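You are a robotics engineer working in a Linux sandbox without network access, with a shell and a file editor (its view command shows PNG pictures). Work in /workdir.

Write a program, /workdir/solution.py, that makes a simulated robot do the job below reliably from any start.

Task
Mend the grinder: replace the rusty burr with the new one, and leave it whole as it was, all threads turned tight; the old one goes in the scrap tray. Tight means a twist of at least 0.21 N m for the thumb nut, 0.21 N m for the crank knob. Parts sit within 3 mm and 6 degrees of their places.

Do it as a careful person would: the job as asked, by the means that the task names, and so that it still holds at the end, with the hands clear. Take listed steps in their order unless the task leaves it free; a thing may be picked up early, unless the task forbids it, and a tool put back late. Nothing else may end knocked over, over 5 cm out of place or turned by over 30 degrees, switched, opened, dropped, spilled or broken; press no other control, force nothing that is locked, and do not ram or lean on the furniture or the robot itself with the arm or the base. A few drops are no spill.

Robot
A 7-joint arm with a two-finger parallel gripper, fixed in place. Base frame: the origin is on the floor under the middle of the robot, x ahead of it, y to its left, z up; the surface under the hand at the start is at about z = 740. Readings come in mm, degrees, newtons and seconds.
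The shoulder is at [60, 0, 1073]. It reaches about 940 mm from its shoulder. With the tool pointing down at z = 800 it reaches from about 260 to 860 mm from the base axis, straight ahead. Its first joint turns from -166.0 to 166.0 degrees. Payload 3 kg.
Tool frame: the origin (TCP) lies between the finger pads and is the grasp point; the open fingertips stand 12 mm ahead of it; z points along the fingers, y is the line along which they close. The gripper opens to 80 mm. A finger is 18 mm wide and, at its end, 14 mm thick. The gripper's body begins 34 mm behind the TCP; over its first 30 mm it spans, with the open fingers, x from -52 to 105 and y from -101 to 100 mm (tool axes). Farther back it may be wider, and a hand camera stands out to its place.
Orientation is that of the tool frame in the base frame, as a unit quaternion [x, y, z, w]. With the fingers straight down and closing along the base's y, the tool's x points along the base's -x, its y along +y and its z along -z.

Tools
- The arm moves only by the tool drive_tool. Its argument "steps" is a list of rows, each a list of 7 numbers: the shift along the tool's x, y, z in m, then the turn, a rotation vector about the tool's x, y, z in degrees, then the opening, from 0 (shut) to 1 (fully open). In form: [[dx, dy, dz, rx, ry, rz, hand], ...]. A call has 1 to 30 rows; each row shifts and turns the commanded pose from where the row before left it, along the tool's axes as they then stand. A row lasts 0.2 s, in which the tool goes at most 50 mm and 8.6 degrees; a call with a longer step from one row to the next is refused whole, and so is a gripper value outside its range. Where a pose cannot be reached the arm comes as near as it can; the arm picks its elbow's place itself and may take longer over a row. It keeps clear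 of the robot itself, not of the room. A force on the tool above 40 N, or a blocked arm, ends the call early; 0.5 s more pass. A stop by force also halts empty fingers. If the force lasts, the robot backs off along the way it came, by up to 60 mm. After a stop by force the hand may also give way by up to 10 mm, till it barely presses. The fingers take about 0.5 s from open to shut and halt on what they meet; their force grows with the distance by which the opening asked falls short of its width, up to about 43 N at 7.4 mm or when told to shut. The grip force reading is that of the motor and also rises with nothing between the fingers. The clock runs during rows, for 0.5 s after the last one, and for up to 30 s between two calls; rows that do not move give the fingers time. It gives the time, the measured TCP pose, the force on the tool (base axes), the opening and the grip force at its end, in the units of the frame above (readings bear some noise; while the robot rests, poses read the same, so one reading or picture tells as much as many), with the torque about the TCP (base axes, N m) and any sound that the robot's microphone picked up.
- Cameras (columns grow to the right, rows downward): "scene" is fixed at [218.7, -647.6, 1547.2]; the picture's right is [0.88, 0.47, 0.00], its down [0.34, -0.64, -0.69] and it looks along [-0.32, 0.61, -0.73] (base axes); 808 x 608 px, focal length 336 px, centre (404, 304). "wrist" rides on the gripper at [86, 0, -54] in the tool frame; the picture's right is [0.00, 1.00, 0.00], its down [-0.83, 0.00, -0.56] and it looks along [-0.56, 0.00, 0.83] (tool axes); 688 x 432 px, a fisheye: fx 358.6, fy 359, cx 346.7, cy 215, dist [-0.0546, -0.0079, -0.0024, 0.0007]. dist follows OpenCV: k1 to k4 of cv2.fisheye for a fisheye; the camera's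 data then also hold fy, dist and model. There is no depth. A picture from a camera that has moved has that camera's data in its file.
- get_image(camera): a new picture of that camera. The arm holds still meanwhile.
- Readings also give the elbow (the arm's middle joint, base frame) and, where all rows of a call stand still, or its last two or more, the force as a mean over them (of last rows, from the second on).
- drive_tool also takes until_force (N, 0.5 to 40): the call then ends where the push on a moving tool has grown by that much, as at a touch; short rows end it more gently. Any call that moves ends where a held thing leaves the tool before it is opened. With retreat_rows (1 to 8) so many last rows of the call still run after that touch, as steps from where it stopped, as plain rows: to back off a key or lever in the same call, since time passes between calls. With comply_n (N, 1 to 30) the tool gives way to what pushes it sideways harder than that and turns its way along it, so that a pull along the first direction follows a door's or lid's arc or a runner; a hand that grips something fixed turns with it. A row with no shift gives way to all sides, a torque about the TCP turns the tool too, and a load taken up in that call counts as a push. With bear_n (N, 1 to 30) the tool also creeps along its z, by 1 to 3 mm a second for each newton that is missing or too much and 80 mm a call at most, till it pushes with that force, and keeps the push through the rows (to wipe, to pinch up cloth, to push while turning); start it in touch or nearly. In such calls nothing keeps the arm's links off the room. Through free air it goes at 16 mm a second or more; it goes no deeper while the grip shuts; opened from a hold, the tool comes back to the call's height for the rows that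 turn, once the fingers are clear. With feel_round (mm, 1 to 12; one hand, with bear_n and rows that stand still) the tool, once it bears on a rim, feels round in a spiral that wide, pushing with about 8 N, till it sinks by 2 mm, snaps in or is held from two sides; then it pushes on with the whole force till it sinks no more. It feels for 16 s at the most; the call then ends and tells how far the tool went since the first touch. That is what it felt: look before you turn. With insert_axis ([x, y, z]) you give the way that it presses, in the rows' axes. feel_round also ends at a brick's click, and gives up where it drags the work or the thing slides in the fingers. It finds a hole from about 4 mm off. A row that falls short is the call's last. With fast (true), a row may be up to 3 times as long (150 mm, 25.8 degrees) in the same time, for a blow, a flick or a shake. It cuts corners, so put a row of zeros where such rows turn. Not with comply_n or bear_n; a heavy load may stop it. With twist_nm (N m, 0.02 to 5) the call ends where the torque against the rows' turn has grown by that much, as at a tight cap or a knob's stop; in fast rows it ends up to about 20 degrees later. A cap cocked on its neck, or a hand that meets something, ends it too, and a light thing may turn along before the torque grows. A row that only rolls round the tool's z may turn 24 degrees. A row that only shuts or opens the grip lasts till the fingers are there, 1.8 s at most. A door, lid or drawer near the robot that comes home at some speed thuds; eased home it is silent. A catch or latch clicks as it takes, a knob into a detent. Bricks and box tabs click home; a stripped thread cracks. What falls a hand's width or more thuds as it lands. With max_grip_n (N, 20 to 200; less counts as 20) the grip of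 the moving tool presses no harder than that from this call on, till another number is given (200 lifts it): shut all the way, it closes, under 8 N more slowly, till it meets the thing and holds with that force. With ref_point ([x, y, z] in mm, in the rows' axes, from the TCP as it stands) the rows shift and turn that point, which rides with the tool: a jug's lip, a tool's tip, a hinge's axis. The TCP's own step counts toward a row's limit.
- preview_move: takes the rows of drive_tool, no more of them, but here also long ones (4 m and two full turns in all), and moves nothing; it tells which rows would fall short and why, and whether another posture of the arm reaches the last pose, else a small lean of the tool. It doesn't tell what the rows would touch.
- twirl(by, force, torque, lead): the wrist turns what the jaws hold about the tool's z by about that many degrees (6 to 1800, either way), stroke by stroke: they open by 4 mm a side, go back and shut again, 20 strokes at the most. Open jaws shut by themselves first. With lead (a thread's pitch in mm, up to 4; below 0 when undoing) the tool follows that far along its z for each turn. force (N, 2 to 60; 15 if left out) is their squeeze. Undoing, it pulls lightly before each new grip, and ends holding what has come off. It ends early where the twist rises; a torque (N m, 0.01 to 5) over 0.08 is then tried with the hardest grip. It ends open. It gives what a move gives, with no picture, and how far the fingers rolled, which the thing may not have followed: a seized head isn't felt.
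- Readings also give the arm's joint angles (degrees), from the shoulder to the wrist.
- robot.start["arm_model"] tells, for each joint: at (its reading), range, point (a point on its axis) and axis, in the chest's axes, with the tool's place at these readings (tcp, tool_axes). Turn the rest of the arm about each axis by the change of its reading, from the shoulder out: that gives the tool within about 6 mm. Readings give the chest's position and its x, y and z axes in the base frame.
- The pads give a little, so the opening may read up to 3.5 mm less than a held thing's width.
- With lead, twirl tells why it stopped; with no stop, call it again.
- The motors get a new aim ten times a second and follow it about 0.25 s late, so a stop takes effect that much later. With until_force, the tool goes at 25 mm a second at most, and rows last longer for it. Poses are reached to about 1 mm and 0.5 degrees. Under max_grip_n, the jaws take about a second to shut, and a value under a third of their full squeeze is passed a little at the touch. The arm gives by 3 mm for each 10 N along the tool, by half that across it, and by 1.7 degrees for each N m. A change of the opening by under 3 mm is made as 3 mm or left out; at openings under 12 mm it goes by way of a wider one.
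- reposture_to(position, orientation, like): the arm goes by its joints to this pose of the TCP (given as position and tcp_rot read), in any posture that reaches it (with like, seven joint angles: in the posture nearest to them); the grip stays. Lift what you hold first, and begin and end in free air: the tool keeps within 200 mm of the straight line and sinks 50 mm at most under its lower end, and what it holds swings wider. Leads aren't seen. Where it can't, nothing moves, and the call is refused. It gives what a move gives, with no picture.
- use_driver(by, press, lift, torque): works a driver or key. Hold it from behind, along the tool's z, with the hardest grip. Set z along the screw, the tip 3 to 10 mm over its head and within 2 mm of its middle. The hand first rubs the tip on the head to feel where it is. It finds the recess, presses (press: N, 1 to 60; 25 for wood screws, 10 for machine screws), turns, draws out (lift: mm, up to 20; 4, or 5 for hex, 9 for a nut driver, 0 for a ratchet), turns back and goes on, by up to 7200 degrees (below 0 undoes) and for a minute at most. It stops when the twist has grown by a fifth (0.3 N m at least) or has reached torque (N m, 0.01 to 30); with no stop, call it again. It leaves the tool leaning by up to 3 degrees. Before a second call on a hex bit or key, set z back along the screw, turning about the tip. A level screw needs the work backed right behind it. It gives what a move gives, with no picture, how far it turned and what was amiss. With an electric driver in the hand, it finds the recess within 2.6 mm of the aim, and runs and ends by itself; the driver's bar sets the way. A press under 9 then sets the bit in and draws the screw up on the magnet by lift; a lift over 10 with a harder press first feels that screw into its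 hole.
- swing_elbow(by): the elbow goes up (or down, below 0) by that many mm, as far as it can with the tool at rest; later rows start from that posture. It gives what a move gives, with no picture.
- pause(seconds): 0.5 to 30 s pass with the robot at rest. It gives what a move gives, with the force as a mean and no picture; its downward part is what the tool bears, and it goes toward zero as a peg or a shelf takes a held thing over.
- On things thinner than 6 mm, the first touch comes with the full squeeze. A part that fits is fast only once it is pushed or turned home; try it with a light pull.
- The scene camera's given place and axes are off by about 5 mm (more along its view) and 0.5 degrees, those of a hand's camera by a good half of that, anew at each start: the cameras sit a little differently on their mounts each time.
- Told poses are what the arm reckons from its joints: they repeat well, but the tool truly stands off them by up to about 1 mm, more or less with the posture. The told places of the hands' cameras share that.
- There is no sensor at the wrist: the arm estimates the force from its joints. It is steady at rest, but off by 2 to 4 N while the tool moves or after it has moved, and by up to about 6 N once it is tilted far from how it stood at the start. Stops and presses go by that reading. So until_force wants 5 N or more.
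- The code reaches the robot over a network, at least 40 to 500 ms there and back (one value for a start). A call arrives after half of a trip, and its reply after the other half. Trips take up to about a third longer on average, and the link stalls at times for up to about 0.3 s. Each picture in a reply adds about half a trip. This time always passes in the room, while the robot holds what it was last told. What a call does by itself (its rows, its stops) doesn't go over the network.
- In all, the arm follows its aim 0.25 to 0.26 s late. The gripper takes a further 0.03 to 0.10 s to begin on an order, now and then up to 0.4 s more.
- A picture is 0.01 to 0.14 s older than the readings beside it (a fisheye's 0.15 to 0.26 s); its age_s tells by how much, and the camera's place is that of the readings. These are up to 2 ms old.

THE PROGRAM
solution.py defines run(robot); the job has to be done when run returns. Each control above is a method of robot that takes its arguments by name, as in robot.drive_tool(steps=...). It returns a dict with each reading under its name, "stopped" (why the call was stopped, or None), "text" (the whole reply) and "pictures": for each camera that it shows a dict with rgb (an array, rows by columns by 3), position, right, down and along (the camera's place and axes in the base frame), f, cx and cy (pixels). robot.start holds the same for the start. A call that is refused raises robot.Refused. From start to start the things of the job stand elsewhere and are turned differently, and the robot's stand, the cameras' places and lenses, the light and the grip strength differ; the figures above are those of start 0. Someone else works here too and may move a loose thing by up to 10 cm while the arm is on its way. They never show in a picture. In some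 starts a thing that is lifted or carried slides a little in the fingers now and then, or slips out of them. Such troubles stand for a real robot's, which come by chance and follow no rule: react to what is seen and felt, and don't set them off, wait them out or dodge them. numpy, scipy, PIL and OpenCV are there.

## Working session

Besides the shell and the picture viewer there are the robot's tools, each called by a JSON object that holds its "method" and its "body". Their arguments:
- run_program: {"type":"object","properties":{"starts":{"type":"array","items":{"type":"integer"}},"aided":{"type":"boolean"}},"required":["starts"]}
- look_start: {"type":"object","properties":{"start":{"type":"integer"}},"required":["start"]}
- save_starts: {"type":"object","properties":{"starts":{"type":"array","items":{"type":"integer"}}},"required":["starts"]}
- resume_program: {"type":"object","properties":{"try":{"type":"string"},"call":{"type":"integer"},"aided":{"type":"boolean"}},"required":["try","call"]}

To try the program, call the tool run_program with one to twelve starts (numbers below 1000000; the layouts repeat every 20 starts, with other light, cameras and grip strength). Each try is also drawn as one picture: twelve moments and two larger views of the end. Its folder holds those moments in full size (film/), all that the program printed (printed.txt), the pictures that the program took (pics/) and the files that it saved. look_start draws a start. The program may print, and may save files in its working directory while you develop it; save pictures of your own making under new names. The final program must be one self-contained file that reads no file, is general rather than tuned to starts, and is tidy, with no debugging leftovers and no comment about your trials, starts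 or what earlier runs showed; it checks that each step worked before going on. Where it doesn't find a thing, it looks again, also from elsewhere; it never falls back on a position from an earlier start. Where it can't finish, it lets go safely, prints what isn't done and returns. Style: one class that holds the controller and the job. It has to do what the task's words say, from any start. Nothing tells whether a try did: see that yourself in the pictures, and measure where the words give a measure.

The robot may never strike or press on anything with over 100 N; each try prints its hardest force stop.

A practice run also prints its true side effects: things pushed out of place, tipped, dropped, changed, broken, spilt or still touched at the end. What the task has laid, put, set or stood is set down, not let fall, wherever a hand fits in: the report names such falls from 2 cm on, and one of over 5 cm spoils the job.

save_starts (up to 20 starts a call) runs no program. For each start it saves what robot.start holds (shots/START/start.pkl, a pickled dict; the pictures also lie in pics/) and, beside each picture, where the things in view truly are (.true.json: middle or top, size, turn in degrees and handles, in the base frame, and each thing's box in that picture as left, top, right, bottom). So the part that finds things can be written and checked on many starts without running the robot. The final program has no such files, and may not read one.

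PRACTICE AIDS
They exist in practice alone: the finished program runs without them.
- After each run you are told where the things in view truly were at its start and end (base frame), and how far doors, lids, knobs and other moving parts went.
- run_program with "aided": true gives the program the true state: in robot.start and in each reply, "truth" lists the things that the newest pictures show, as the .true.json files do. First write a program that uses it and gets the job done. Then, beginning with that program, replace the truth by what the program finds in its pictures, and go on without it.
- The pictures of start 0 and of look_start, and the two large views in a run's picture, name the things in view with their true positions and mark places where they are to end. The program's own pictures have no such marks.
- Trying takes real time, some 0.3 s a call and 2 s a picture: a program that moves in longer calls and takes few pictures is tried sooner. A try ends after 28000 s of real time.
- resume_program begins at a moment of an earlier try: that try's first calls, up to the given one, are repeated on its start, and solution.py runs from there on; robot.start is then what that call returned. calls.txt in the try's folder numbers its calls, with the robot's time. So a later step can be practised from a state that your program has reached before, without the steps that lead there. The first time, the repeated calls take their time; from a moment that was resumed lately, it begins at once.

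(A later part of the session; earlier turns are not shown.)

```bash
cd /workdir && sed -n 1,420p src/f_job.py
```

```text
# ---------------------------------------------------------------- controller and job

CELL = 5
MAP_STEPS = span(700, CELL)
ON_BENCH, ON_GRINDER = (4, 4, 0.1, 1e-3, 1e-3, 8), (2, 2, 2, 1, 1, 5)


class Mender:
    """Drives the arm, keeps track of where things are, and does the job.

    A step that goes wrong raises RuntimeError; it is then tried afresh from what the camera shows.
    """

    def __init__(self, robot):
        self.robot = robot
        self.shoulder = np.add(robot.start["chest position"], robot.start["arm_model"]["point"][0])
        self.note(robot.start)
        self.aim, self.opening = self.tool, 80.0
        self.mount = np.eye(4)
        self.grinder = self.bench_hue = self.bare = self.backdrop = None
        self.at, self.mounted = {}, set(STRIP)
        self.holding = self.held = None

    # ------------------------------------------------------------ moving

    def note(self, reading):
        self.reading = reading
        self.tool = pose(*reading["position"], *Rotation.from_quat(reading["tcp_rot"]).as_rotvec(degrees=True))

    def drive(self, way, **options):
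        """Goes through pairs of pose and opening; tells whether it got to the end."""
        for first in range(0, len(way), 30):
            rows = []
            for goal, opening in way[first:first + 30]:
                step = between(self.aim, goal)
                rows.append(np.round([*step[:3] / 1000, *step[3:], opening / 80], 7).tolist())
                self.aim, self.opening = goal, opening
            self.note(self.robot.drive_tool(steps=rows, **options))
            if self.reading["stopped"]:
                self.aim = self.tool
            if self.holding and self.reading["width"] < 0.6 * PARTS[self.holding].width:
                name, self.holding = self.holding, None
                self.at[name] = self.tool @ self.held
                raise RuntimeError(f"the {name} slipped out of the fingers")
            if self.reading["stopped"]:
                return False
        return True

    def move(self, poses, **options):
        """Goes through free air and comes to rest.  The aim follows what is read, so errors don't add up."""
        if not self.drive([(goal, self.opening) for goal in poses + poses[-1:] * 2], **options):
            raise RuntimeError("the hand was stopped on its way")
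        if np.linalg.norm(between(self.aim, self.tool)) > 4:
            self.aim = self.tool
            raise RuntimeError("the hand fell short of its goal")
        self.aim = blend(self.aim, self.tool, 0.3)

    def press(self, goal, pace=5.0, **options):
        """Goes toward a pose that may lie in touch; gives by how much the hand stays above it."""
        self.drive([(step, self.opening) for step in line(self.aim, goal, pace) + [goal]], **options)
        return self.tool[2, 3] - goal[2, 3]

    def jaws(self, opening, **options):
        self.drive([(self.aim, opening)] * 2, **options)

    def travel(self, goal):
        """Goes straight up, across over everything that is known, and straight down."""
        way = sweep(self.aim, goal, self.shoulder)
        height = max(self.aim[2, 3], goal[2, 3])
        if self.backdrop is not None:
            tops = self.tops()
            height = max(height, *(step[2, 3] + 14 - self.headroom(step, tops) for step in way))
        way = [at_height(step, height) for step in way]
        self.move(line(self.aim, way[0]) + way + way[-1:] + line(way[-1], goal))

    # ------------------------------------------------------------ what is where

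    def seat(self, name):
        x, z = PARTS[name].seat
        return self.grinder @ pose(x, 0, z)

    def things(self, *but):
        """Shapes and poses of all that stands about, but for the named parts and the held one."""
        loose = [(PARTS[name].shape, frame) for name, frame in self.at.items() if name not in (*but, self.holding)]
        return [(BASE, self.grinder)] + loose

    def cells(self, points):
        steps = (apply(np.linalg.inv(self.grinder), points)[..., :2] - MAP_STEPS[0]) / CELL
        return tuple(np.clip(np.rint(steps).astype(int), 0, len(MAP_STEPS) - 1).T)

    def map_points(self, height=0.0):
        return apply(self.grinder, grid(MAP_STEPS, MAP_STEPS, [height])).reshape(len(MAP_STEPS), -1, 3)

    def tops(self, *but):
        """Map of the heights of things, widened a little; zero over bare bench."""
        tops = self.backdrop.copy()
        for shape, frame in self.things(*but):
            points = apply(frame, shape.edges[:, :3])
            np.maximum.at(tops, self.cells(points), points[:, 2])
        return ndimage.maximum_filter(tops, 5)

    def headroom(self, hand, tops, opening=None):
        """How far the hand, the wrist and the load stay above the map's things."""
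        jaws = skin(fingers(self.reading["width"] if opening is None else opening), 12)
        load = [apply(self.held, PARTS[self.holding].shape.edges[::3, :3])] if self.holding else []
        wrist = apply(wrist_of(hand, self.shoulder), WRIST)
        points = np.vstack([apply(hand, np.vstack([HAND, jaws, *load])), wrist])
        return (points[:, 2] - tops[self.cells(points)]).min()

    def over_grinder(self, x, y, z, turn, lean=0.0):
        return self.grinder @ hand_pose(x, y, z, turn, lean)

    def within_reach(self, hand):
        course = course_of(hand, self.shoulder)
        return hand_at([np.clip(course[0], 380, 720), *course[1:]], self.shoulder)

    # ------------------------------------------------------------ looking

    def shoot(self):
        picture = self.robot.get_image(camera="wrist")["pictures"]["wrist"]
        return develop(picture, self.mount, self.tool, self.reading["width"])

    def look_from(self, hand):
        self.travel(hand)
        return self.shoot()

    def find_grinder(self):
        azimuth = course_of(self.tool, self.shoulder)[1]
        for swing in (0, -35, 35, -70, 70, -105, 105):
            view = hand_at([450, np.clip(azimuth + swing, -120, 120), 1120, 180, 0], self.shoulder)
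            sure, self.grinder = spot_grinder(self.look_from(view), 740)
            if sure > 0.55:
                return
        raise RuntimeError("the grinder is not to be seen")

    def survey(self):
        """Measures the grinder and the camera's mount, maps the bench, and finds the loose things."""
        self.find_grinder()
        high = [self.within_reach(self.over_grinder(0, y, 340, turn)) for y, turn in ((-200, -90), (-70, 0), (-70, 180))]
        near = [self.over_grinder(*view) for view in ((0, -10, 250, 75), (40, 0, 215, 0), (0, 0, 225, 0, 35),
                                                      (0, -40, 215, -90), (-40, 0, 215, 180), (0, 0, 225, 180, 35))]
        shots = [self.look_from(view) for view in high[:2] + near + high[2:]]
        rough = refine(shots, WHOLE, self.grinder, [9, 9, 9, 0.01, 0.01, 5], reaches=(20, 12))
        self.mount, self.grinder, shots = calibrate(shots, WHOLE, upright(rough))
        if agreement(shots, WHOLE, self.grinder) < 0.5:
            raise RuntimeError("the pictures of the grinder don't agree")
        self.at = {name: self.seat(name) for name in STRIP}
        self.map_bench(shots)
        for name in ("tray", "new burr"):
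            if not (self.spot(name, shots[:2] + shots[-1:]) or self.hunt(name)):
                raise RuntimeError(f"the {name} is not to be seen")

    def map_bench(self, shots):
        """Notes where bare wood is.  What stands behind the grinder counts as a tall board leaning back."""
        nearby = apply(self.grinder, outline(rod(140, 0, 1), 0, 5)[0])
        self.bench_hue = np.median([hue(pick_pixels(shot.rgb, project(shot, nearby))) for shot in shots[:2]], (0, 1))
        points = self.map_points()
        wood, red = ([pick_pixels(coloured(shot, colour, self.bench_hue), project(shot, points)) for shot in shots]
                     for colour in (WOOD, RED))
        plate = in_solids([slab(95, 70, -1, 1)], apply(np.linalg.inv(self.grinder), points))
        self.bare = ~ndimage.binary_opening(~np.any(wood + [np.sum(red, 0) > 2, plate], 0), np.ones((9, 9)))
        depth = CELL * np.cumsum(~self.bare & (MAP_STEPS > 0), axis=1)
        self.bare &= depth == 0
        self.backdrop = np.where(depth > 0, self.grinder[2, 3] + np.minimum(15 + 2.2 * depth, 270), 0)

    def spot(self, name, shots):
        """Looks for a thing all over the bench: first for blots of its colour, then for its edges."""
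        part, others, points = PARTS[name], self.things(name), self.map_points()
        size, height = part.shape.solids[0].a / CELL, np.median(part.shape.edges[:, 2])
        starts = []
        for shot in shots:
            near = self.bare & (np.linalg.norm(points - shot.camera[:3, 3], axis=2) < 680)
            mask = coloured(shot, part.colour, self.bench_hue) | (shot.room & (shot.rgb[..., 1] > 240))
            for shape, frame in others:
                mask &= ~covered(shot, shape.solids, frame)
            blots = pick_pixels(mask, project(shot, points + [0, 0, height])).astype(float)
            score = ndimage.gaussian_filter(blots, 0.6 * size) - 1.3 * ndimage.gaussian_filter(blots, 2 * size)
            for cell in peaks(score * near, 0.05, 8, 3):
                frames = [pose(*points[cell], rz=yaw) for yaw in range(0, part.period or 1, 10)]
                starts += search(shot, part.shape, frames, grid(span(30, 2), span(30, 2), [0]), others, keep=2)
        sure, frame = best_fit(shots, part.shape, starts, ON_BENCH, others)
        if sure > 0.6:
            self.at[name] = frame
            self.mounted.discard(name)
        return sure > 0.6

    def hunt(self, name):
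        """Looks for a thing on the bench: about where it was, then from one high place after another."""
        places = [(0, -200, -90), (0, -50, 180), (0, -50, 0), (-300, -150, -90), (300, -150, -90)]
        views = [self.over_grinder(x, y, 300, turn) for x, y, turn in places]
        if name in self.at:
            x, y, _ = apply(np.linalg.inv(self.grinder), self.at[name][:3, 3])
            views.insert(0, self.over_grinder(x, y - 50, 210, -90))
        self.opening = 80.0
        return any(self.spot(name, [self.look_from(self.within_reach(view))]) for view in views)

    def spot_on_grinder(self, name):
        """Looks for a part in its seat or caught anywhere above it."""
        part, seat, others = PARTS[name], self.seat(name), self.things(name)
        self.opening = 80.0
        shots = [self.look_from(self.over_grinder(*view)) for view in ((0, -10, 225, -90, 15), (0, 0, 225, 180, 35))]
        frames = [seat @ pose(rz=yaw) for yaw in span(part.period / 2, 6)]
        rises = grid([0], [0], np.arange(0, self.clear_height(name) - seat[2, 3] - 12, 1.5))
        starts = [seat] + search(shots[0], part.shape, frames, rises, others)
        sure, frame = best_fit(shots, part.shape, starts, [*ON_GRINDER[:5], 5 if part.period else 1e-3], others)
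        if sure > 0.55:
            self.at[name] = frame
            self.mounted.add(name)
        return sure > 0.55

    def confirm(self, name, shots, slack=ON_BENCH):
        """Measures a part about where it is thought to be; tells whether it is there."""
        part, others = PARTS[name], self.things(name)
        starts = [self.at[name] @ pose(rz=turn) for turn in span(20 * (part.period == 90), 10)]
        frame = best_fit(shots, part.shape, starts, [*slack[:5], slack[5] if part.period else 1e-3], others)[1]
        there = agreement(shots[-1:], part.shape, frame, others) > 0.42
        if there:
            self.at[name] = frame
        return there

    def seen_seat(self, name, shot):
        """A part's seat as this shot shows the grinder, which takes out the arm's error in this posture."""
        others = self.things()[1:] + ([(PARTS[name].shape, self.tool @ self.held)] if self.holding else [])
        grinder = refine([shot], BASE, self.grinder, [1, 1, 0.02, 1e-3, 1e-3, 0.2], others, reaches=(4, 2.5, 2))
        return grinder @ np.linalg.inv(self.grinder) @ self.seat(name)

    def check_hold(self, shot):
        """Measures the held part between the fingers; gives how far it has tipped.

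        It counts as having slid far, or as having tipped too, only where that fits clearly better.
        """
        shape, others, axes = PARTS[self.holding].shape, self.things(), pad_axes(self.tool)
        before = self.tool @ self.held
        spin = 5 if PARTS[self.holding].period else 1e-3
        sag = 1.0 if tilt_of(self.tool) > 140 else 0.05
        sure, frame = best_fit([shot], shape, [before], [0.1, 0.3, sag, 0.02, 0.02, spin], others, axes)
        for aside, tip, gain in ((0, 0, 0.12), (10, 20, 0.22)):
            tipped = [axes @ pose(ry=angle) @ np.linalg.inv(axes) @ before for angle in span(tip, 4)]
            starts = search(shot, shape, tipped, grid(span(aside, 0.7), [0], span(12, 0.5)) @ axes[:3, :3].T, others)
            fit = best_fit([shot], shape, starts, [0.1 + aside / 5, 0.3, 2, 0.02, 0.02 + tip / 5, spin], others, axes)
            if fit[0] > sure + gain:
                sure, frame = fit
        self.held = np.linalg.inv(self.tool) @ frame
        return np.linalg.norm(between(before, frame)[3:5])

    # ------------------------------------------------------------ gripping

    def seat_grips(self, name):
        """The hand's poses for a part in its seat, best first."""
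        part, seat = PARTS[name], self.seat(name)
        yaw = yaw_of(seat)
        if part.thread:
            return [grip_on(part, seat, yaw + (0 if part.seat[0] > 0 else 180), 0)]
        if len(part.heights) == 1:
            return [grip_on(part, seat, yaw + turn, 0) for turn in part.turns]
        azimuth = course_of(seat, self.shoulder)[1]
        return [grip_on(part, seat, yaw + 90 + np.clip(wrap(azimuth + 20 - yaw - 90), -20, 22), LEAN)]

    def free_grip(self, name, choices, least):
        """Of pairs of heading and lean for gripping a loose part, the first with ample room, or else the roomiest."""
        tops = self.tops(name)
        hands = [grip_on(PARTS[name], self.at[name], *choice) for choice in choices]
        rooms = [min(spare_reach(hand, self.shoulder), self.headroom(hand, tops, PARTS[name].opening), 15)
                 for hand in hands]
        return hands[np.argmax(rooms)] if max(rooms) > least else None

    def look_before(self, name, hand):
        """Opens the fingers for a part and looks down at it from over the hand's pose for gripping it."""
        self.opening = PARTS[name].opening
        view = raised(hand, 55)
        if tilt_of(hand) > 175 and spare_reach(view @ pose(x=-45), self.shoulder) > 15:
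            view = view @ pose(x=-45)
        return self.look_from(raised(view, max(0, 14 - self.headroom(view, self.tops(), self.opening))))

    def lower_to(self, hand):
        above, near = at_height(hand, self.aim[2, 3]), raised(hand, 28)
        self.move(line(self.aim, above) + [above] + line(above, near))
        self.move(line(self.aim, hand), until_force=12)

    def close_on(self, name):
        self.jaws(0, max_grip_n=GRIP)
        if abs(self.reading["width"] - PARTS[name].width) > 2.5:
            raise RuntimeError(f"the fingers missed the {name}")
        self.holding, self.held = name, np.linalg.inv(self.tool) @ self.at[name]

    def let_go(self):
        name, self.holding = self.holding, None
        self.at[name] = self.tool @ self.held
        self.jaws(PARTS[name].opening)

    def pick(self, name, choices, least):
        """Takes a loose part with one of the grips, if any leaves the least room asked.

        The part is measured from above, and again when it stands between the fingers.
        """
        hand = self.free_grip(name, choices, least)
        if hand is None:
            return False
        onto = np.linalg.inv(self.at[name]) @ hand
        shots = [self.look_before(name, hand)]
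        if self.confirm(name, shots):
            self.lower_to(self.at[name] @ onto)
            if self.confirm(name, shots + [self.shoot()]):
                self.move([self.at[name] @ onto])
                self.close_on(name)
                return True
        raise RuntimeError(f"the {name} is not where it was")

    def pick_from_above(self, name):
        part, heading = PARTS[name], yaw_of(pad_axes(self.aim))
        turns = part.turns if len(part.heights) == 1 else ANY_TURN
        headings = sorted((yaw_of(self.at[name]) + turn for turn in turns), key=lambda h: abs(wrap(h - heading)))
        leans = (0, 10, 15, 20, -15, -20, 27, -27, 35)
        if not self.pick(name, [(h, lean) for lean in leans for h in headings], 1):
            raise RuntimeError(f"the hand has no room to grip the {name}")

    # ------------------------------------------------------------ setting down

    def upright_hand(self, point, heading):
        """The hand's pose that stands the held part upright on a point."""
        hand = np.linalg.inv(self.held)
        return pose(*point, rz=heading - yaw_of(pad_axes(hand))) @ hand

    def free_spot(self, next_turn=None):
        """The hand's pose for standing the held part on bare bench, well apart from all else.

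        With next_turn, the leaning hand can take it again there at that turn from its x.
        """
        part, tops, points = PARTS[self.holding], self.tops(), self.map_points()
        room = CELL * ndimage.distance_transform_edt(self.bare & (tops == 0))
        ranges = np.linalg.norm(points[..., :2] - self.shoulder[:2], axis=2)
        cost = np.linalg.norm(points - self.grinder[:3, 3], axis=2) + 0.5 * abs(ranges - 560) - 3 * np.minimum(room, 85)
        leaning = tilt_of(self.held) < 140
        for i, j in sorted(np.argwhere(room[::4, ::4] > 40) * 4, key=lambda cell: cost[tuple(cell)]):
            azimuth = course_of(pose(*points[i, j]), self.shoulder)[1]
            if next_turn is not None:
                turn = yaw_of(pad_axes(np.linalg.inv(self.held))) - next_turn
                bearings = [turn + bearing for bearing in (45, 30, 65, 90, 120)]
            else:
                bearings = (35, 55, 80) if leaning else (course_of(self.aim, self.shoulder)[3], 180, 120, 240)
            for bearing in bearings:
                hand = self.upright_hand(points[i, j], azimuth + bearing)
                stand = hand @ self.held
                hands = [hand] if next_turn is None else [hand, grip_on(part, stand, yaw_of(stand) + next_turn, LEAN)]
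                if (room[self.cells(apply(stand, part.shape.edges[::5, :3]))].min() > 35
                        and min(spare_reach(h, self.shoulder) for h in hands) > 55
                        and min(self.headroom(h, tops, 80) for h in hands) > 15):
                    return hand
        raise RuntimeError(f"there is no room to set the {self.holding} down")

    def set_down(self, hand):
        """Lowers the held part till it stands, lets go and looks at it."""
        name = self.holding
        point, heading = (hand @ self.held)[:3, 3], yaw_of(pad_axes(hand))
        self.check_hold(self.look_from(raised(hand, 25)))
        hand = self.upright_hand(point, heading)
        self.move(line(self.aim, raised(hand, 20)) + line(raised(hand, 20), raised(hand, 5), 8))
        if not any(self.press(raised(hand, -depth), 3) > 1 for depth in (2, 4, 6, 8)):
            raise RuntimeError(f"the {name} found nothing to stand on")
        self.let_go()
        self.at[name] = upright(self.at[name])
        self.move(line(self.aim, raised(hand, 55), 20))
        if not self.confirm(name, [self.shoot()]):
            raise RuntimeError(f"the {name} did not stay where it was put")

    # ------------------------------------------------------------ threads

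    def stroke_span(self, name):
        """The hand's pose at the clockwise end of its room round a threaded part, and that room."""
        hand = self.seat_grips(name)[0]
        bearing = course_of(hand, self.shoulder)[3]
        room = 46 if PARTS[name].seat[0] else 360
        low, high = max(bearing - room, 70), min(bearing + room, 350)
        return bearing - low, high - low

    def stroke(self, name, hand, turn, push=0.0):
        """Opens, goes back to the pose hand, grips the part and turns it."""
        back = course_of(self.aim, self.shoulder)[3] - course_of(hand, self.shoulder)[3]
        here, gripping = hand @ pose(rz=-back), raised(hand, -push)
        way = [(step, PARTS[name].opening) for step in [self.aim, here, *roll(here, back)]]
        self.twist(name, way + [(step, 0) for step in [hand, gripping, *roll(gripping, turn)]])

    def twist(self, name, way):
        if not self.drive(way, max_grip_n=GRIP):
            raise RuntimeError(f"the hand was stopped while turning the {name}")
        if abs(self.reading["width"] - PARTS[name].width) > 2.5:
            raise RuntimeError(f"the fingers missed the {name}")

    def unscrew(self, name):
        """Undoes the part between the open fingers till it follows a light pull."""
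        part = PARTS[name]
        to_end, room = self.stroke_span(name)
        hand, hold = self.aim @ pose(rz=to_end), np.linalg.inv(self.aim) @ self.at[name]
        left = part.thread - between(self.seat(name), self.at[name])[2]
        for turned in np.arange(0, 360 * (part.thread + 4), room):
            self.stroke(name, raised(hand, min(turned / 360, left)), -room)
            if turned + room > 360 * left:
                rest = self.aim
                if self.press(raised(rest, 3)) > -1 and self.press(raised(rest, 5)) > -1.2:
                    self.holding, self.held = name, hold
                    return
                self.press(rest)
        raise RuntimeError(f"the {name} does not come off")

    def run_down(self, name):
        """Screws the part between the open fingers on, till it is just short of bearing."""
        to_end, room = self.stroke_span(name)
        hand = self.aim @ pose(rz=to_end - room)
        for turned in np.arange(0, 360 * (PARTS[name].thread - 0.1) - room, room):
            self.stroke(name, raised(hand, -turned / 360), room, 2 if turned < 540 else 0.6)
        self.jaws(PARTS[name].opening)

    def tighten(self, name):
        """Turns a threaded part in short steps, till it has twice held a twist well over what is asked.

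        The twist is the drop in the torque reading on letting go, which takes out the arm's friction.
        """
        self.reach_into_grinder(name)
```

```bash
cd /workdir && sed -n 420,600p src/f_job.py; cat dev/debug.py dev/resume.py dev/ed.py dev/rec.py dev/mk.sh dev/v.py
```

```text
        self.reach_into_grinder(name)
        hand, held = self.aim @ pose(rz=-31), 0
        for _ in range(24):
            self.stroke(name, hand, 62)
            twist = self.reading["wrist_torque"][2]
            self.jaws(PARTS[name].opening)
            held += twist - self.reading["wrist_torque"][2] > TIGHT
            if held == 2:
                return self.check_seat(name)
        raise RuntimeError(f"the {name} does not get tight")

    # ------------------------------------------------------------ the job

    def reach_into_grinder(self, name):
        """Brings the open fingers round a part that is on the grinder."""
        seat = self.seat(name)
        hand = upright(self.at[name]) @ np.linalg.inv(seat) @ self.seat_grips(name)[0]
        drift = self.seen_seat(name, self.look_before(name, hand)) @ np.linalg.inv(seat)
        self.at[name] = drift @ self.at[name]
        self.lower_to(drift @ hand)

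    def take_off(self, name):
        if name not in self.mounted:
            return
        self.reach_into_grinder(name)
        if PARTS[name].thread:
            self.unscrew(name)
        else:
            self.close_on(name)
        self.park(name)

    def park(self, name):
        """Draws the held part off the grinder, if it is on it, and stands it on the bench."""
        rise = self.clear_height(name) - (self.aim @ self.held)[2, 3] if name in self.mounted else 20
        top = raised(self.aim, max(rise, 0))
        self.move(line(self.aim, raised(self.aim, np.clip(rise, 0, 20)), 8), until_force=20)
        self.move(line(self.aim, top, 12))
        self.mounted.discard(name)
        self.check_hold(self.shoot())
        self.set_down(self.free_spot())

    def clear_height(self, name):
        """The height at which a part's foot is free of its shaft or stud."""
        return self.grinder[2, 3] + (78 if PARTS[name].seat[0] else 148) + 12

    def fetch(self, name):
        """Takes a part off the bench with a grip that fits at the grinder, moving it first if need be."""
        part = PARTS[name]
        if len(part.heights) == 1:
            return self.pick_from_above(name)
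        turn = yaw_of(pad_axes(self.seat_grips(name)[0])) - yaw_of(self.grinder)
        for _ in range(3):
            if self.pick(name, [(yaw_of(self.at[name]) + turn + extra - 90, LEAN) for extra in part.turns], 10):
                return
            self.pick_from_above(name)
            self.set_down(self.free_spot(turn))
        raise RuntimeError(f"the hand has no room to grip the {name}")

    def line_up(self, name):
        """From one picture of part and grinder, the hand's pose that has the held part in its seat."""
        shot = self.shoot()
        if self.check_hold(shot) > 4:
            raise RuntimeError(f"the {name} tipped in the fingers")
        return self.seated_hand(name, self.seen_seat(name, shot))

    def seated_hand(self, name, seat):
        """The hand's pose that has the held part in the seat, turned as suits the hand best."""
        period = PARTS[name].period
        hand = seat @ np.linalg.inv(self.held)
        turn = min((wrap(yaw_of(pad_axes(grip)) - yaw_of(pad_axes(hand))) for grip in self.seat_grips(name)), key=abs)
        return seat @ pose(rz=turn - (wrap(turn, period) if period else 0)) @ np.linalg.inv(self.held)

    def feel_in(self, hand):
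        """Moves a part that bears on a rim round in a small spiral; gives the pose at which it sank."""
        axes = pad_axes(hand)
        wiggle = 0.7 if self.holding == "hopper" else 3.0
        for radius in (0.8, 1.5, 2.2, 3.0):
            angles = np.linspace(0, 2 * np.pi, int(8 + 4 * radius))
            way = [axes @ pose(radius * np.cos(a), radius * np.sin(a), rz=wiggle * np.sin(3 * a)) for a in angles]
            self.drive([(step @ np.linalg.inv(axes) @ hand, 0) for step in way])
            if self.press(hand) < 1.3:
                return pose(*(self.tool - hand)[:2, 3]) @ hand
        raise RuntimeError(f"the {self.holding} does not go on")

    def sink(self, home, height):
        """Lowers the held part to this height over its seat, feeling it in wherever it catches.

        Takes and gives the hand's pose that has the part in its seat.
        """
        for _ in range(4):
            goal = raised(home, height)
            far = self.aim[2, 3] > goal[2, 3] + 8
            if (self.press(goal, 8, until_force=12) if far else self.press(goal, 3)) < 1.3:
                return home
            bearing = at_height(home, self.tool[2, 3] - 3)
            if self.press(bearing, 3) > 1.3:
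                home = at_height(self.feel_in(bearing), home[2, 3])
        raise RuntimeError(f"the {self.holding} keeps catching")

    def put_on(self, name):
        part, seat = PARTS[name], self.seat(name)
        self.take_off(name)
        self.fetch(name)
        self.travel(raised(self.seated_hand(name, seat), self.clear_height(name) - seat[2, 3]))
        self.mounted.add(name)
        home, rims = self.line_up(name), np.subtract(part.rims, part.seat[1])
        self.move([at_height(home, self.aim[2, 3])])
        self.sink(home, rims[0] + 4)
        home = self.line_up(name)
        for rim in rims:
            home = self.sink(self.sink(home, rim + 2.5), rim - 3)
        home = self.sink(home, part.thread + 3)
        if not 0.5 < self.press(raised(home, part.thread - 2.5), 3) < 4.5:
            raise RuntimeError(f"the {name} does not come to rest at the right height")
        self.let_go()
        if part.thread:
            self.move([grip_on(part, raised(home @ self.held, part.thread), yaw_of(self.seat_grips(name)[0]), 0)])
            self.run_down(name)
        self.check_seat(name)

    def check_seat(self, name):
        """Lifts the hand and looks whether a part is in its seat.  Only touch tells a burr's height and turn."""
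        part, seat = PARTS[name], self.seat(name)
        self.at[name] = seat
        self.move(line(self.aim, raised(self.aim, 55), 20))
        slack = [2, 2, 2 if len(part.heights) == 1 else 0.1, 1, 1, 5 if part.period > 90 else 1e-3]
        sure, frame = best_fit([self.shoot()], part.shape, [seat], slack, self.things(name))
        error = between(seat, frame)
        if sure < 0.4 or np.linalg.norm(error[:3]) > 2.8 or np.linalg.norm(error[3:]) > 5:
            raise RuntimeError(f"the {name} does not sit right")

    def scrap(self, name):
        self.pick_from_above(name)
        tray = self.at["tray"]
        azimuth, tops = course_of(tray, self.shoulder)[1], self.tops()
        for x, bearing in product((0, -25, 25), range(90, 375, 15)):
            hand = self.upright_hand(apply(tray, [x, 0, 4]), azimuth + bearing)
            if spare_reach(hand, self.shoulder) > 5 and self.headroom(hand, tops, PARTS[name].opening) > 4:
                return self.set_down(hand)
        raise RuntimeError("the hand has no room over the tray")

    def recover(self, name):
        """Gets the hand empty and finds out where the part is."""
        if self.holding:
            return self.park(name)
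        self.jaws(PARTS[name].opening)
        by_seat = np.linalg.norm((self.at[name] - self.seat(name))[:2, 3]) < 30
        looks = (self.spot_on_grinder, self.hunt) if by_seat else (self.hunt, self.spot_on_grinder)
        if not any(look(name) for look in looks):
            raise RuntimeError(f"the {name} is not to be seen")

    def persist(self, step, name):
        for attempt in range(6):
            try:
                if attempt:
                    self.recover(name)
                return step(name)
            except (RuntimeError, self.robot.Refused) as trouble:
                print(f"Trouble: {trouble}.")
        raise RuntimeError(f"the {name} could not be dealt with")

    def work(self):
        self.survey()
        for name in STRIP:
            self.persist(self.take_off, name)
        for name in BUILD:
            self.persist(self.put_on, name)
            for threaded in TIGHTEN_AFTER.get(name, ()):
                self.persist(self.tighten, threaded)
        self.persist(self.scrap, "rusty burr")
        self.move(line(self.aim, raised(self.aim, 120)))


def run(robot):
    Mender(robot).work()


# ---- development only
import pickle, time, traceback
np.set_printoptions(precision=2, suppress=True, linewidth=200)
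_LOG = open('log.txt', 'w'); _REC = []; _TRUTH = {}
def log(*a): print(*a, file=_LOG); _LOG.flush()
_print = print
def print(*a, **k):
    _print(*a, **k)
    if 'file' not in k: log('!!', *a)
def _truth(r):
    tr = r.get('truth')
    if tr:
        _TRUTH.clear()
        for t in tr:
            if 'centre' in t: _TRUTH.setdefault(t['name'], []).append(t)
_TN = {'knob': 'crank knob', 'crank': 'grinder crank', 'bridge': 'bearing bridge', 'right nut': 'thumb nut', 'left nut': 'thumb nut', 'hopper': 'grinder hopper', 'ring': 'ring burr', 'tray': 'scrap tray'}
_TC = {'knob': (0,0,10), 'crank': (0,39.6,28), 'bridge': (0,0,8.75), 'right nut': (0,0,7.5), 'left nut': (0,0,7.5), 'hopper': (0,0,22.5), 'ring': (0,0,13), 'tray': (0,0,12.5)}
def _err(name, F):
    ts = _TRUTH.get(_TN.get(name, name))
    if not ts or F is None: return ''
    c = apply(F, _TC.get(name, (0, 0, 15))); t = min(ts, key=lambda t: np.linalg.norm(c - t['centre']))
    return 'ERR %s yaw %.1f/%s tilt %.1f/%s' % (np.round(c - t['centre'], 1), yaw_of(F), t['yaw'], tilt_of(F), t['tilt'])
class _Spy:
    def __init__(s, robot): s.r = robot; s.start = robot.start; s.Refused = robot.Refused; s.n = 0; s.t = 0
    def __getattr__(s, k):
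        def call(**kw):
            s.n += 1
            r = getattr(s.r, k)(**kw); _truth(r); s.t = r.get('clock', s.t)
            if r.get('stopped'): log('  #%d STOPPED' % s.n, r['stopped'][:170], r.get('contact_force'), r.get('width'), r.get('position'))
            if 'sound' in r['text'].lower() or 'heard' in r['text'].lower(): log('  #%d SOUND' % s.n, [l for l in r['text'].split('\n') if 'sound' in l.lower() or 'heard' in l.lower()])
            if k == 'swing_elbow': log('  #%d swing' % s.n, r['joint angles'])
            return r
        return call
_agree = agreement; _AG = []
def agreement(*a, **k):
    v = _agree(*a, **k); _AG.append(v); return v
def _wrap(name, before=None, after=None):
    f = getattr(Mender, name, None)
    if f is None: return
    def g(self, *a, **k):
        if before: before(self, *a)
        n = len(_AG); r = f(self, *a, **k)
        if after: after(self, r, np.array(_AG[n:]), *a)
        return r
    g.__name__ = name; setattr(Mender, name, g)
def _G(s, F): return np.round(between(s.grinder, F)[:3])
for _n in ('persist', 'hunt', 'recover', 'stand_up'):
    _wrap(_n, lambda s, *a, n=_n: log('== %s %s #%d t=%.0f cpu=%.0f' % (n, ' '.join(getattr(x, '__name__', x) for x in a), s.robot.n, s.robot.t, time.process_time())))
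_wrap('survey', None, lambda s, r, ag: log('survey mount', between(np.eye(4), s.mount), between(np.eye(4), s.grinder), _err('hopper', s.at['hopper'])))
_wrap('spot', None, lambda s, r, ag, name, *a: log('  spot', name, r, np.sort(ag)[::-1][:6], _err(name, s.at.get(name))))
_wrap('spot_on_grinder', None, lambda s, r, ag, name, *a: log('  on_grinder', name, r, ag, _G(s, s.at[name]), _err(name, s.at.get(name))))
_wrap('confirm', None, lambda s, r, ag, name, *a: log('  #%d confirm' % s.robot.n, name, r, ag, _G(s, s.at[name]), _err(name, s.at[name])))
_H = [None]
_wrap('check_hold', lambda s, *a: _H.append(s.tool @ s.held), lambda s, r, ag, sh: log('  #%d hold' % s.robot.n, np.r_[(s.tool @ s.held - _H[-1])[:3, 3] @ pad_axes(s.tool)[:3, :3], r].round(1), '%.2f' % _agree([sh], PARTS[s.holding].shape, s.tool @ s.held, s.things()), 'w', s.reading['width'], _err(s.holding, s.tool @ s.held)))
_wrap('press', None, lambda s, r, ag, goal, *a: log('  #%d press %.1f' % (s.robot.n, r), (s.tool - goal)[:2, 3], s.reading['contact_force'], 'foot %.1f' % ((s.tool @ s.held)[2, 3] - s.grinder[2, 3]) if s.holding else ''))
_wrap('close_on', None, lambda s, r, ag, *a: log('  #%d closed' % s.robot.n, s.reading['width'], s.reading['gripper_force'], course_of(s.tool, s.shoulder).round(), np.round(s.reading['joint angles'])))
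_wrap('feel_in', lambda s, *a: log('  FEEL', s.holding))
_TW = []
_wrap('drive', None, lambda s, r, ag, *a: _TW.append((s.reading['wrist_torque'][2], s.reading['width'])))
_wrap('reach_into_grinder', None, lambda *a: _TW.clear()); _wrap('put_on', None, lambda *a: _TW.clear()); _wrap('run_down', lambda *a: _TW.clear(), lambda *a: (log('  run', ' '.join('%.1f' % t for t, w in _TW)), _TW.clear()))
_wrap('check_seat', lambda s, name: PARTS[name].thread and _TW and log('  twists', name, ' '.join('%.2f(%.1f)' % (a[0] - b[0], a[1]) for a, b in zip(_TW[::2], _TW[1::2]))))
_bf = best_fit
def best_fit(shots, shape, starts, *a, **k):
    r = _bf(shots, shape, starts, *a, **k)
    import sys
    f = sys._getframe(1)
    if f.f_code.co_name == 'check_seat': log('  #%d seat %.2f' % (f.f_locals['self'].robot.n, r[0]), between(starts[0], r[1]).round(1), _err(f.f_locals['name'], r[1]))
    return r
def _rec(s, r, ag): _REC.append(dict(n=s.robot.n, tool=s.tool, width=s.reading['width'], mount=s.mount, at=dict(s.at), grinder=s.grinder, holding=s.holding, held=s.held, truth=dict(_TRUTH)))
_wrap('shoot', None, _rec)
def run(robot):
    m = Mender(_Spy(robot))
    try: m.work()
    except Exception: log(traceback.format_exc()[-900:]); print(traceback.format_exc()[-200:])
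    log('END #%d t=%.0f cpu=%.0f' % (m.robot.n, m.robot.t, time.process_time()))
    pickle.dump(dict(rec=_REC, bare=m.bare, backdrop=m.backdrop, hue=m.bench_hue, shoulder=m.shoulder), open('rec.pkl', 'wb'))

def resumed(robot, run, n):
    R = pickle.load(open('/workdir/runs/%s/rec.pkl' % run, 'rb')); r = [x for x in R['rec'] if x['n'] <= n][-1]
    m = Mender.__new__(Mender); m.robot = _Spy(robot); m.robot.n = n; m.note(robot.start); _truth(robot.start)
    m.__dict__.update(aim=m.tool, mount=r['mount'], at=dict(r['at']), grinder=r['grinder'], holding=r['holding'], held=r['held'], bare=R['bare'], backdrop=R['backdrop'], bench_hue=R['hue'], shoulder=R['shoulder'])
    m.opening = 0 if m.holding else robot.start['width']
    m.mounted = {k for k, F in m.at.items() if k != 'tray' and np.linalg.norm((F - m.seat(k))[:2, 3]) < 10}
    return m
def tr(m, name):
    ts = _TRUTH.get(_TN.get(name, name), [])
    if not ts: return None
    t = min(ts, key=lambda t: np.linalg.norm(m.seat(name)[:3, 3] - t['centre'])); return apply(np.linalg.inv(m.grinder), t['centre']).round(1), t['yaw'], t['tilt']
import re
def sub(f,a,b,n=1):
    f='/workdir/src/'+f+'.py' if '/' not in f else f
    s=open(f).read(); assert s.count(a)>=1 and (n==0 or s.count(a)==n),(f,s.count(a),a[:60]); open(f,'w').write(s.replace(a,b))
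def put(f,code,old=None,after=None):
    """replace (or add) a def by name"""
    f='/workdir/src/'+f+'.py'; s=open(f).read(); code=code.strip('\n')
    def where(name):
        m=re.search(r'^( *)def %s\('%name,s,re.M); ind=m.group(1)
        e=re.compile(r'\n+(?= {0,%d}\S)|\n*\Z'%len(ind)).search(s,m.end()); return m.start(),e.start(),ind
    if after:
        a,b,ind=where(after); s=s[:b]+('\n\n' if ind else '\n\n\n')+code+s[b:]
    else:
        a,b,ind=where(old or re.search(r'def (\w+)\(',code).group(1))
        s=s[:a]+code+s[b:] if code else s[:a].rstrip('\n')+s[b:]
    open(f,'w').write(s)
__name__='x'
exec(open('/workdir/dev/bundle.py').read())
for f in ('e_arm','f_job'): exec(open(f'/workdir/src/{f}.py').read())
_C={}
def recs(run):
    if run not in _C:
        a,b=run.split('.'); _C[run]=pickle.load(open(f'/workdir/runs/{int(a):03d}_start{b}/rec.pkl','rb'))
    return _C[run]
def state(run,n):
    R=recs(run); r=[x for x in R['rec'] if x['n']==n][0]; a,b=run.split('.')
    fs=sorted(glob.glob(f'/workdir/runs/{int(a):03d}_start{b}/pics/*_wrist.png'),key=lambda f:int(f.split('/')[-1].split('_')[0])); f=fs[len(fs)-len(R['rec'])+[x['n'] for x in R['rec']].index(n)][:-4]
    d=json.load(open(f+'.json')); d['rgb']=cv2.imread(f+'.png')[:,:,::-1].copy()
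    m=Mender.__new__(Mender); last=R['rec'][-1]
    m.__dict__.update(tool=r['tool'],aim=r['tool'],mount=last['mount'],at=dict(r['at']),grinder=last['grinder'],holding=r['holding'],held=r['held'],bare=R['bare'],backdrop=R['backdrop'],bench_hue=R['hue'],shoulder=R['shoulder'],reading=dict(width=r['width']),truth=r['truth'])
    if not m.at: m.at={k:m.seat(k) for k in STRIP}
    return m,develop(d,m.mount,r['tool'],r['width'])
TN = {'knob': 'crank knob', 'crank': 'grinder crank', 'bridge': 'bearing bridge', 'right nut': 'thumb nut', 'left nut': 'thumb nut', 'hopper': 'grinder hopper', 'ring': 'ring burr', 'tray': 'scrap tray'}
def partfit(solids,bores,plain,items,reach=5):
    shape,names=tagged(solids,bores,plain=plain); n=len(names); pl=shape._replace(edges=shape.edges[:,:9])
    H=np.zeros((2*n,2*n)); b=np.zeros(2*n); W=np.zeros(n); N=np.zeros(n); res=[]
    for s,fr,slack,others in items:
        if len(seen_full(s,shape,fr))<30: continue
        slack=np.array(slack); F=refine([s],pl,fr,slack,others); e=seen_full(s,shape,F)
        for o,p in others: e=e[~hidden(s,apply(F,e[:,:3]),o,p,0.6)]
        if len(e)<20: continue
        mt=match_edges(s,e[:,:6],F,reach)
        err=lambda fr,dd=0: ((project(s,apply(fr,e[:,:3]+dd))-mt[1])*mt[2]).sum(1)
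        r=err(F); w=np.sqrt(mt[3]/(1+(r/(reach/3))**2)); A=np.array([(err(F@pose(*0.01*np.eye(6)[i]))-r)/0.01 for i in range(6)]).T*w[:,None]
        g=e[:,9].astype(int); B=np.zeros((len(e),2*n)); k=np.arange(len(e))
        for j,dd in enumerate((e[:,10:13],np.array([0,0,1.]))): B[k,2*g+j]=(err(F,0.01*dd)-r)/0.01*w
        P=np.linalg.inv(A.T@A+np.diag(1/slack**2)); H+=B.T@B-B.T@A@P@A.T@B; b+=B.T@(r*w)-B.T@A@P@(A.T@(r*w)+between(fr,F)/slack**2)
        np.add.at(W,g,w*w); np.add.at(N,g,1); res.append((s,pl,F,others,between(fr,F)))
    x=-np.linalg.solve(H+0.5*np.eye(2*n),b)
    for i,nm in enumerate(names):
        if N[i]>0: print('%-40s n%5d sure %.2f'%(nm,N[i],W[i]/N[i]),x[2*i:2*i+2])
    return res
def views(runs,names,maxd=260,held=True):
    out=[]
    for run in runs:
        prev=None
        for r in recs(run)['rec']:
            for name in names:
                if name not in r['at']: continue
                h=r['holding']==name
                F=r['tool']@r['held'] if h else r['at'][name]
                ts=r['truth'].get(TN.get(name,name),[])
                if not ts or np.linalg.norm(apply(r['tool'],[86,0,-55])-F[:3,3])>maxd: continue
                t=min(ts,key=lambda t:np.linalg.norm(F[:3,3]-t['centre']))
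                if t['tilt']>0 or (h and not held): continue
                m,s=state(run,r['n']); F=pose(*F[:3,3],rz=yaw_of(F))
                out.append((s,F,[2,2,.5,.1,.1,4 if PARTS[name].period else .001],m.things(name)))
    return out
cd /workdir; cat src/[a-f]_*.py > solution.py; [ "$1" = final ] || cat dev/debug.py $1 >> solution.py; python3 -m py_compile solution.py; rm -rf __pycache__; wc -l solution.py
exec(open('dev/rec.py').read())
_TC = {'knob': (0,0,10), 'crank': (0,39.6,28), 'bridge': (0,0,8.75), 'right nut': (0,0,7.5), 'left nut': (0,0,7.5), 'hopper': (0,0,22.5), 'ring': (0,0,13), 'tray': (0,0,12.5)}
def show(items,cols=4,size=350,both=True):
    ims=[]
    for run,n,name in items:
        m,s=state(run,n); name=name or m.holding
        F=m.tool@m.held if m.holding==name else m.at[name]
        ims.append(overlay(s,[(PARTS[name].shape,F,m.things(name))],size,pad=30))
    sheet(ims,cols)
if len(sys.argv)>1:
    its=[a.split(':') for a in sys.argv[1:]]
    show([(a[0],int(a[1]),a[2].replace('_',' ') if len(a)>2 else None) for a in its], cols=min(4,len(its)))
```

```bash
cd /workdir && for s in 0 5 6 7 10 12 13; do echo "--- $s"; grep -E "twists|!!" runs/021_start$s/log.txt | cut -c1-330 | head -14; done
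```

```text
--- 0
  twists right nut 0.07(26.5) 0.72(25.4) 0.41(25.4)
!! Trouble: the left nut does not get tight.
!! Trouble: the left nut does not get tight.
!! Trouble: the left nut does not get tight.
  twists left nut 0.18(27.3) 0.25(27.1) 0.19(27.1) 0.14(27.1) 0.20(27.1) 0.36(27.1) 0.11(27.1) 0.15(27.1) 0.05(27.1) 0.18(27.1) 0.14(27.1) 0.27(27.1) 0.14(27.1) 0.20(27.1) 0.34(27.1)
!! Trouble: the right nut does not get tight.
!! Trouble: the right nut does not get tight.
!! Trouble: the right nut does not get tight.
!! Trouble: the right nut does not get tight.
!! Trouble: the right nut does not get tight.
!! Trouble: the right nut does not get tight.
!! k)
--- 5
!! Trouble: the hand was stopped on its way.
  twists right nut -0.01(26.6) 0.12(25.2) 0.50(25.9) 0.24(25.9) 0.44(25.7)
  twists left nut 0.42(26.4) 0.65(25.7)
  twists right nut 0.18(25.7) 0.37(25.7) 0.15(25.7) 0.34(25.7)
  twists knob 0.64(29.8) -0.01(29.5) 0.04(29.8) -0.07(29.5) -0.02(30.0) 0.07(30.0) -0.10(30.0) 0.08(30.2) 0.13(30.7) 0.06(30.7) 0.08(30.7) 0.11(30.7) 0.18(31.0) 0.25(31.0) 0.21(31.2) 0.25(31.2) 0.12(31.0) 0.12(31.2) 0.29(31.2) 0.17(31.2) 0.30(31.2) 0.36(31.2)
--- 6
!! Trouble: the new burr slipped out of the fingers.
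!! Trouble: the new burr slipped out of the fingers.
  twists right nut -0.03(26.6) 0.48(25.8) 0.16(25.8) 0.13(25.8) 0.20(25.8) 0.37(25.8)
  twists left nut 0.23(27.0) 0.29(27.0) 0.12(27.0) 0.09(26.9) 0.42(26.9) 0.10(26.9) 0.46(26.9)
  twists right nut 0.14(25.8) 0.17(25.8) 0.65(25.6) 0.11(25.6) 0.18(25.6) 0.24(25.4) 0.09(25.4) 0.16(25.6) 0.17(25.4) 0.11(25.4) 0.13(25.4) 0.13(25.4) 0.17(25.4) 0.01(25.4) 0.33(25.4)
  twists knob 0.08(30.6) 0.24(30.9) 0.19(31.0) 0.37(31.0) 0.18(31.0) 0.28(31.0) 0.13(31.0) 0.32(31.0) 0.34(31.0)
--- 7
  twists right nut -0.03(26.7) 0.47(26.1) 0.19(26.4) 0.24(26.1) 0.27(26.1) 0.30(26.1) 0.28(26.1) 0.53(26.1)
!! Trouble: the left nut does not get tight.
!! Trouble: the left nut does not get tight.
  twists left nut 0.24(27.0) 0.33(27.0) 0.26(27.0) 0.20(27.0) 0.19(27.0) 0.15(27.0) 0.22(27.0) 0.19(27.0) 0.30(27.0) 0.38(27.0)
  twists right nut 0.46(26.1) 0.16(26.1) 0.26(25.8) 0.49(25.8)
!! Trouble: the knob is not where it was.
  twists knob 0.60(30.9) 0.48(30.6)
--- 10
!! Trouble: the new burr slipped out of the fingers.
  twists right nut -0.01(26.7) 0.34(26.2) 0.56(26.2)
  twists left nut 0.42(26.7) 0.19(26.7) 0.23(26.7) 0.50(26.7)
  twists right nut 0.49(26.2) 0.31(26.2) 0.51(26.0)
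!! Trouble: the knob is not where it was.
  twists knob 0.65(30.1) 0.48(29.4)
--- 12
!! Trouble: the right nut does not get tight.
!! Trouble: the right nut does not get tight.
!! Trouble: the right nut does not get tight.
  twists right nut 0.29(27.2) 0.10(27.2) 0.15(27.2) 0.13(27.2) 0.44(27.2) 0.19(27.2) 0.14(27.2) 0.21(27.2) 0.08(27.2) 0.31(27.2) 0.25(27.0) 0.44(27.0)
  twists left nut 0.27(25.3) 0.25(26.5) 0.18(26.5) 0.46(26.5) 0.55(26.5)
  twists right nut 0.35(27.0) 0.14(27.0) 0.26(27.0) 0.21(27.0) 0.24(27.0) 0.35(27.0)
  twists knob 0.35(30.8) 0.28(30.4) 0.43(30.2)
--- 13
!! Trouble: the crank slipped out of the fingers.
!! Trouble: the right nut does not get tight.
!! Trouble: the right nut does not get tight.
!! Trouble: the right nut does not get tight.
!! Trouble: the right nut does not get tight.
!! Trouble: the right nut does not get tight.
!! Trouble: the right nut does not get tight.
!! k)
```

```bash
cd /workdir && grep -n "twirl\|twist_nm" dev/*.py | cut -c1-220; for d in runs/0{03,04,05,06,07,08,09,10,11,12,13,14,19,20}_*; do echo "$d: $(grep -c twirl $d/calls.txt) $(grep -c twist_nm $d/calls.txt)"; done; grep -h -i "twist\|twirl" runs/0{0,1}*/printed.txt | cut -c1-300 | head -40
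```

```text
dev/e2.py:20:    r = a.take(robot.twirl(by=-90, force=40, lead=-1.5)); print(r['text']); a.show()
dev/lib0.py:72:    def twirl(self, **kw):
dev/lib0.py:73:        r = self.take(self.robot.twirl(**kw)); self.sync()
dev/lib0.py:75:        log('twirl', kw, {k: v for k, v in r.items() if k not in ('text','truth','pictures','chest axes','chest position','elbow','position','tcp_rot','contact_force','wrist_torque')})
runs/003_start0: 1 0
runs/004_start0: 8 0
runs/005_start0: 11 0
runs/006_start0: 0 0
runs/007_start0: 0 0
runs/008_start0: 0 0
runs/009_start5: 0 0
runs/010_start0: 0 0
runs/011_start0: 0 0
runs/012_start0: 0 0
runs/013_start0: 0 0
runs/014_start0: 0 0
runs/019_start0: 0 0
runs/020_start0: 0 0
```

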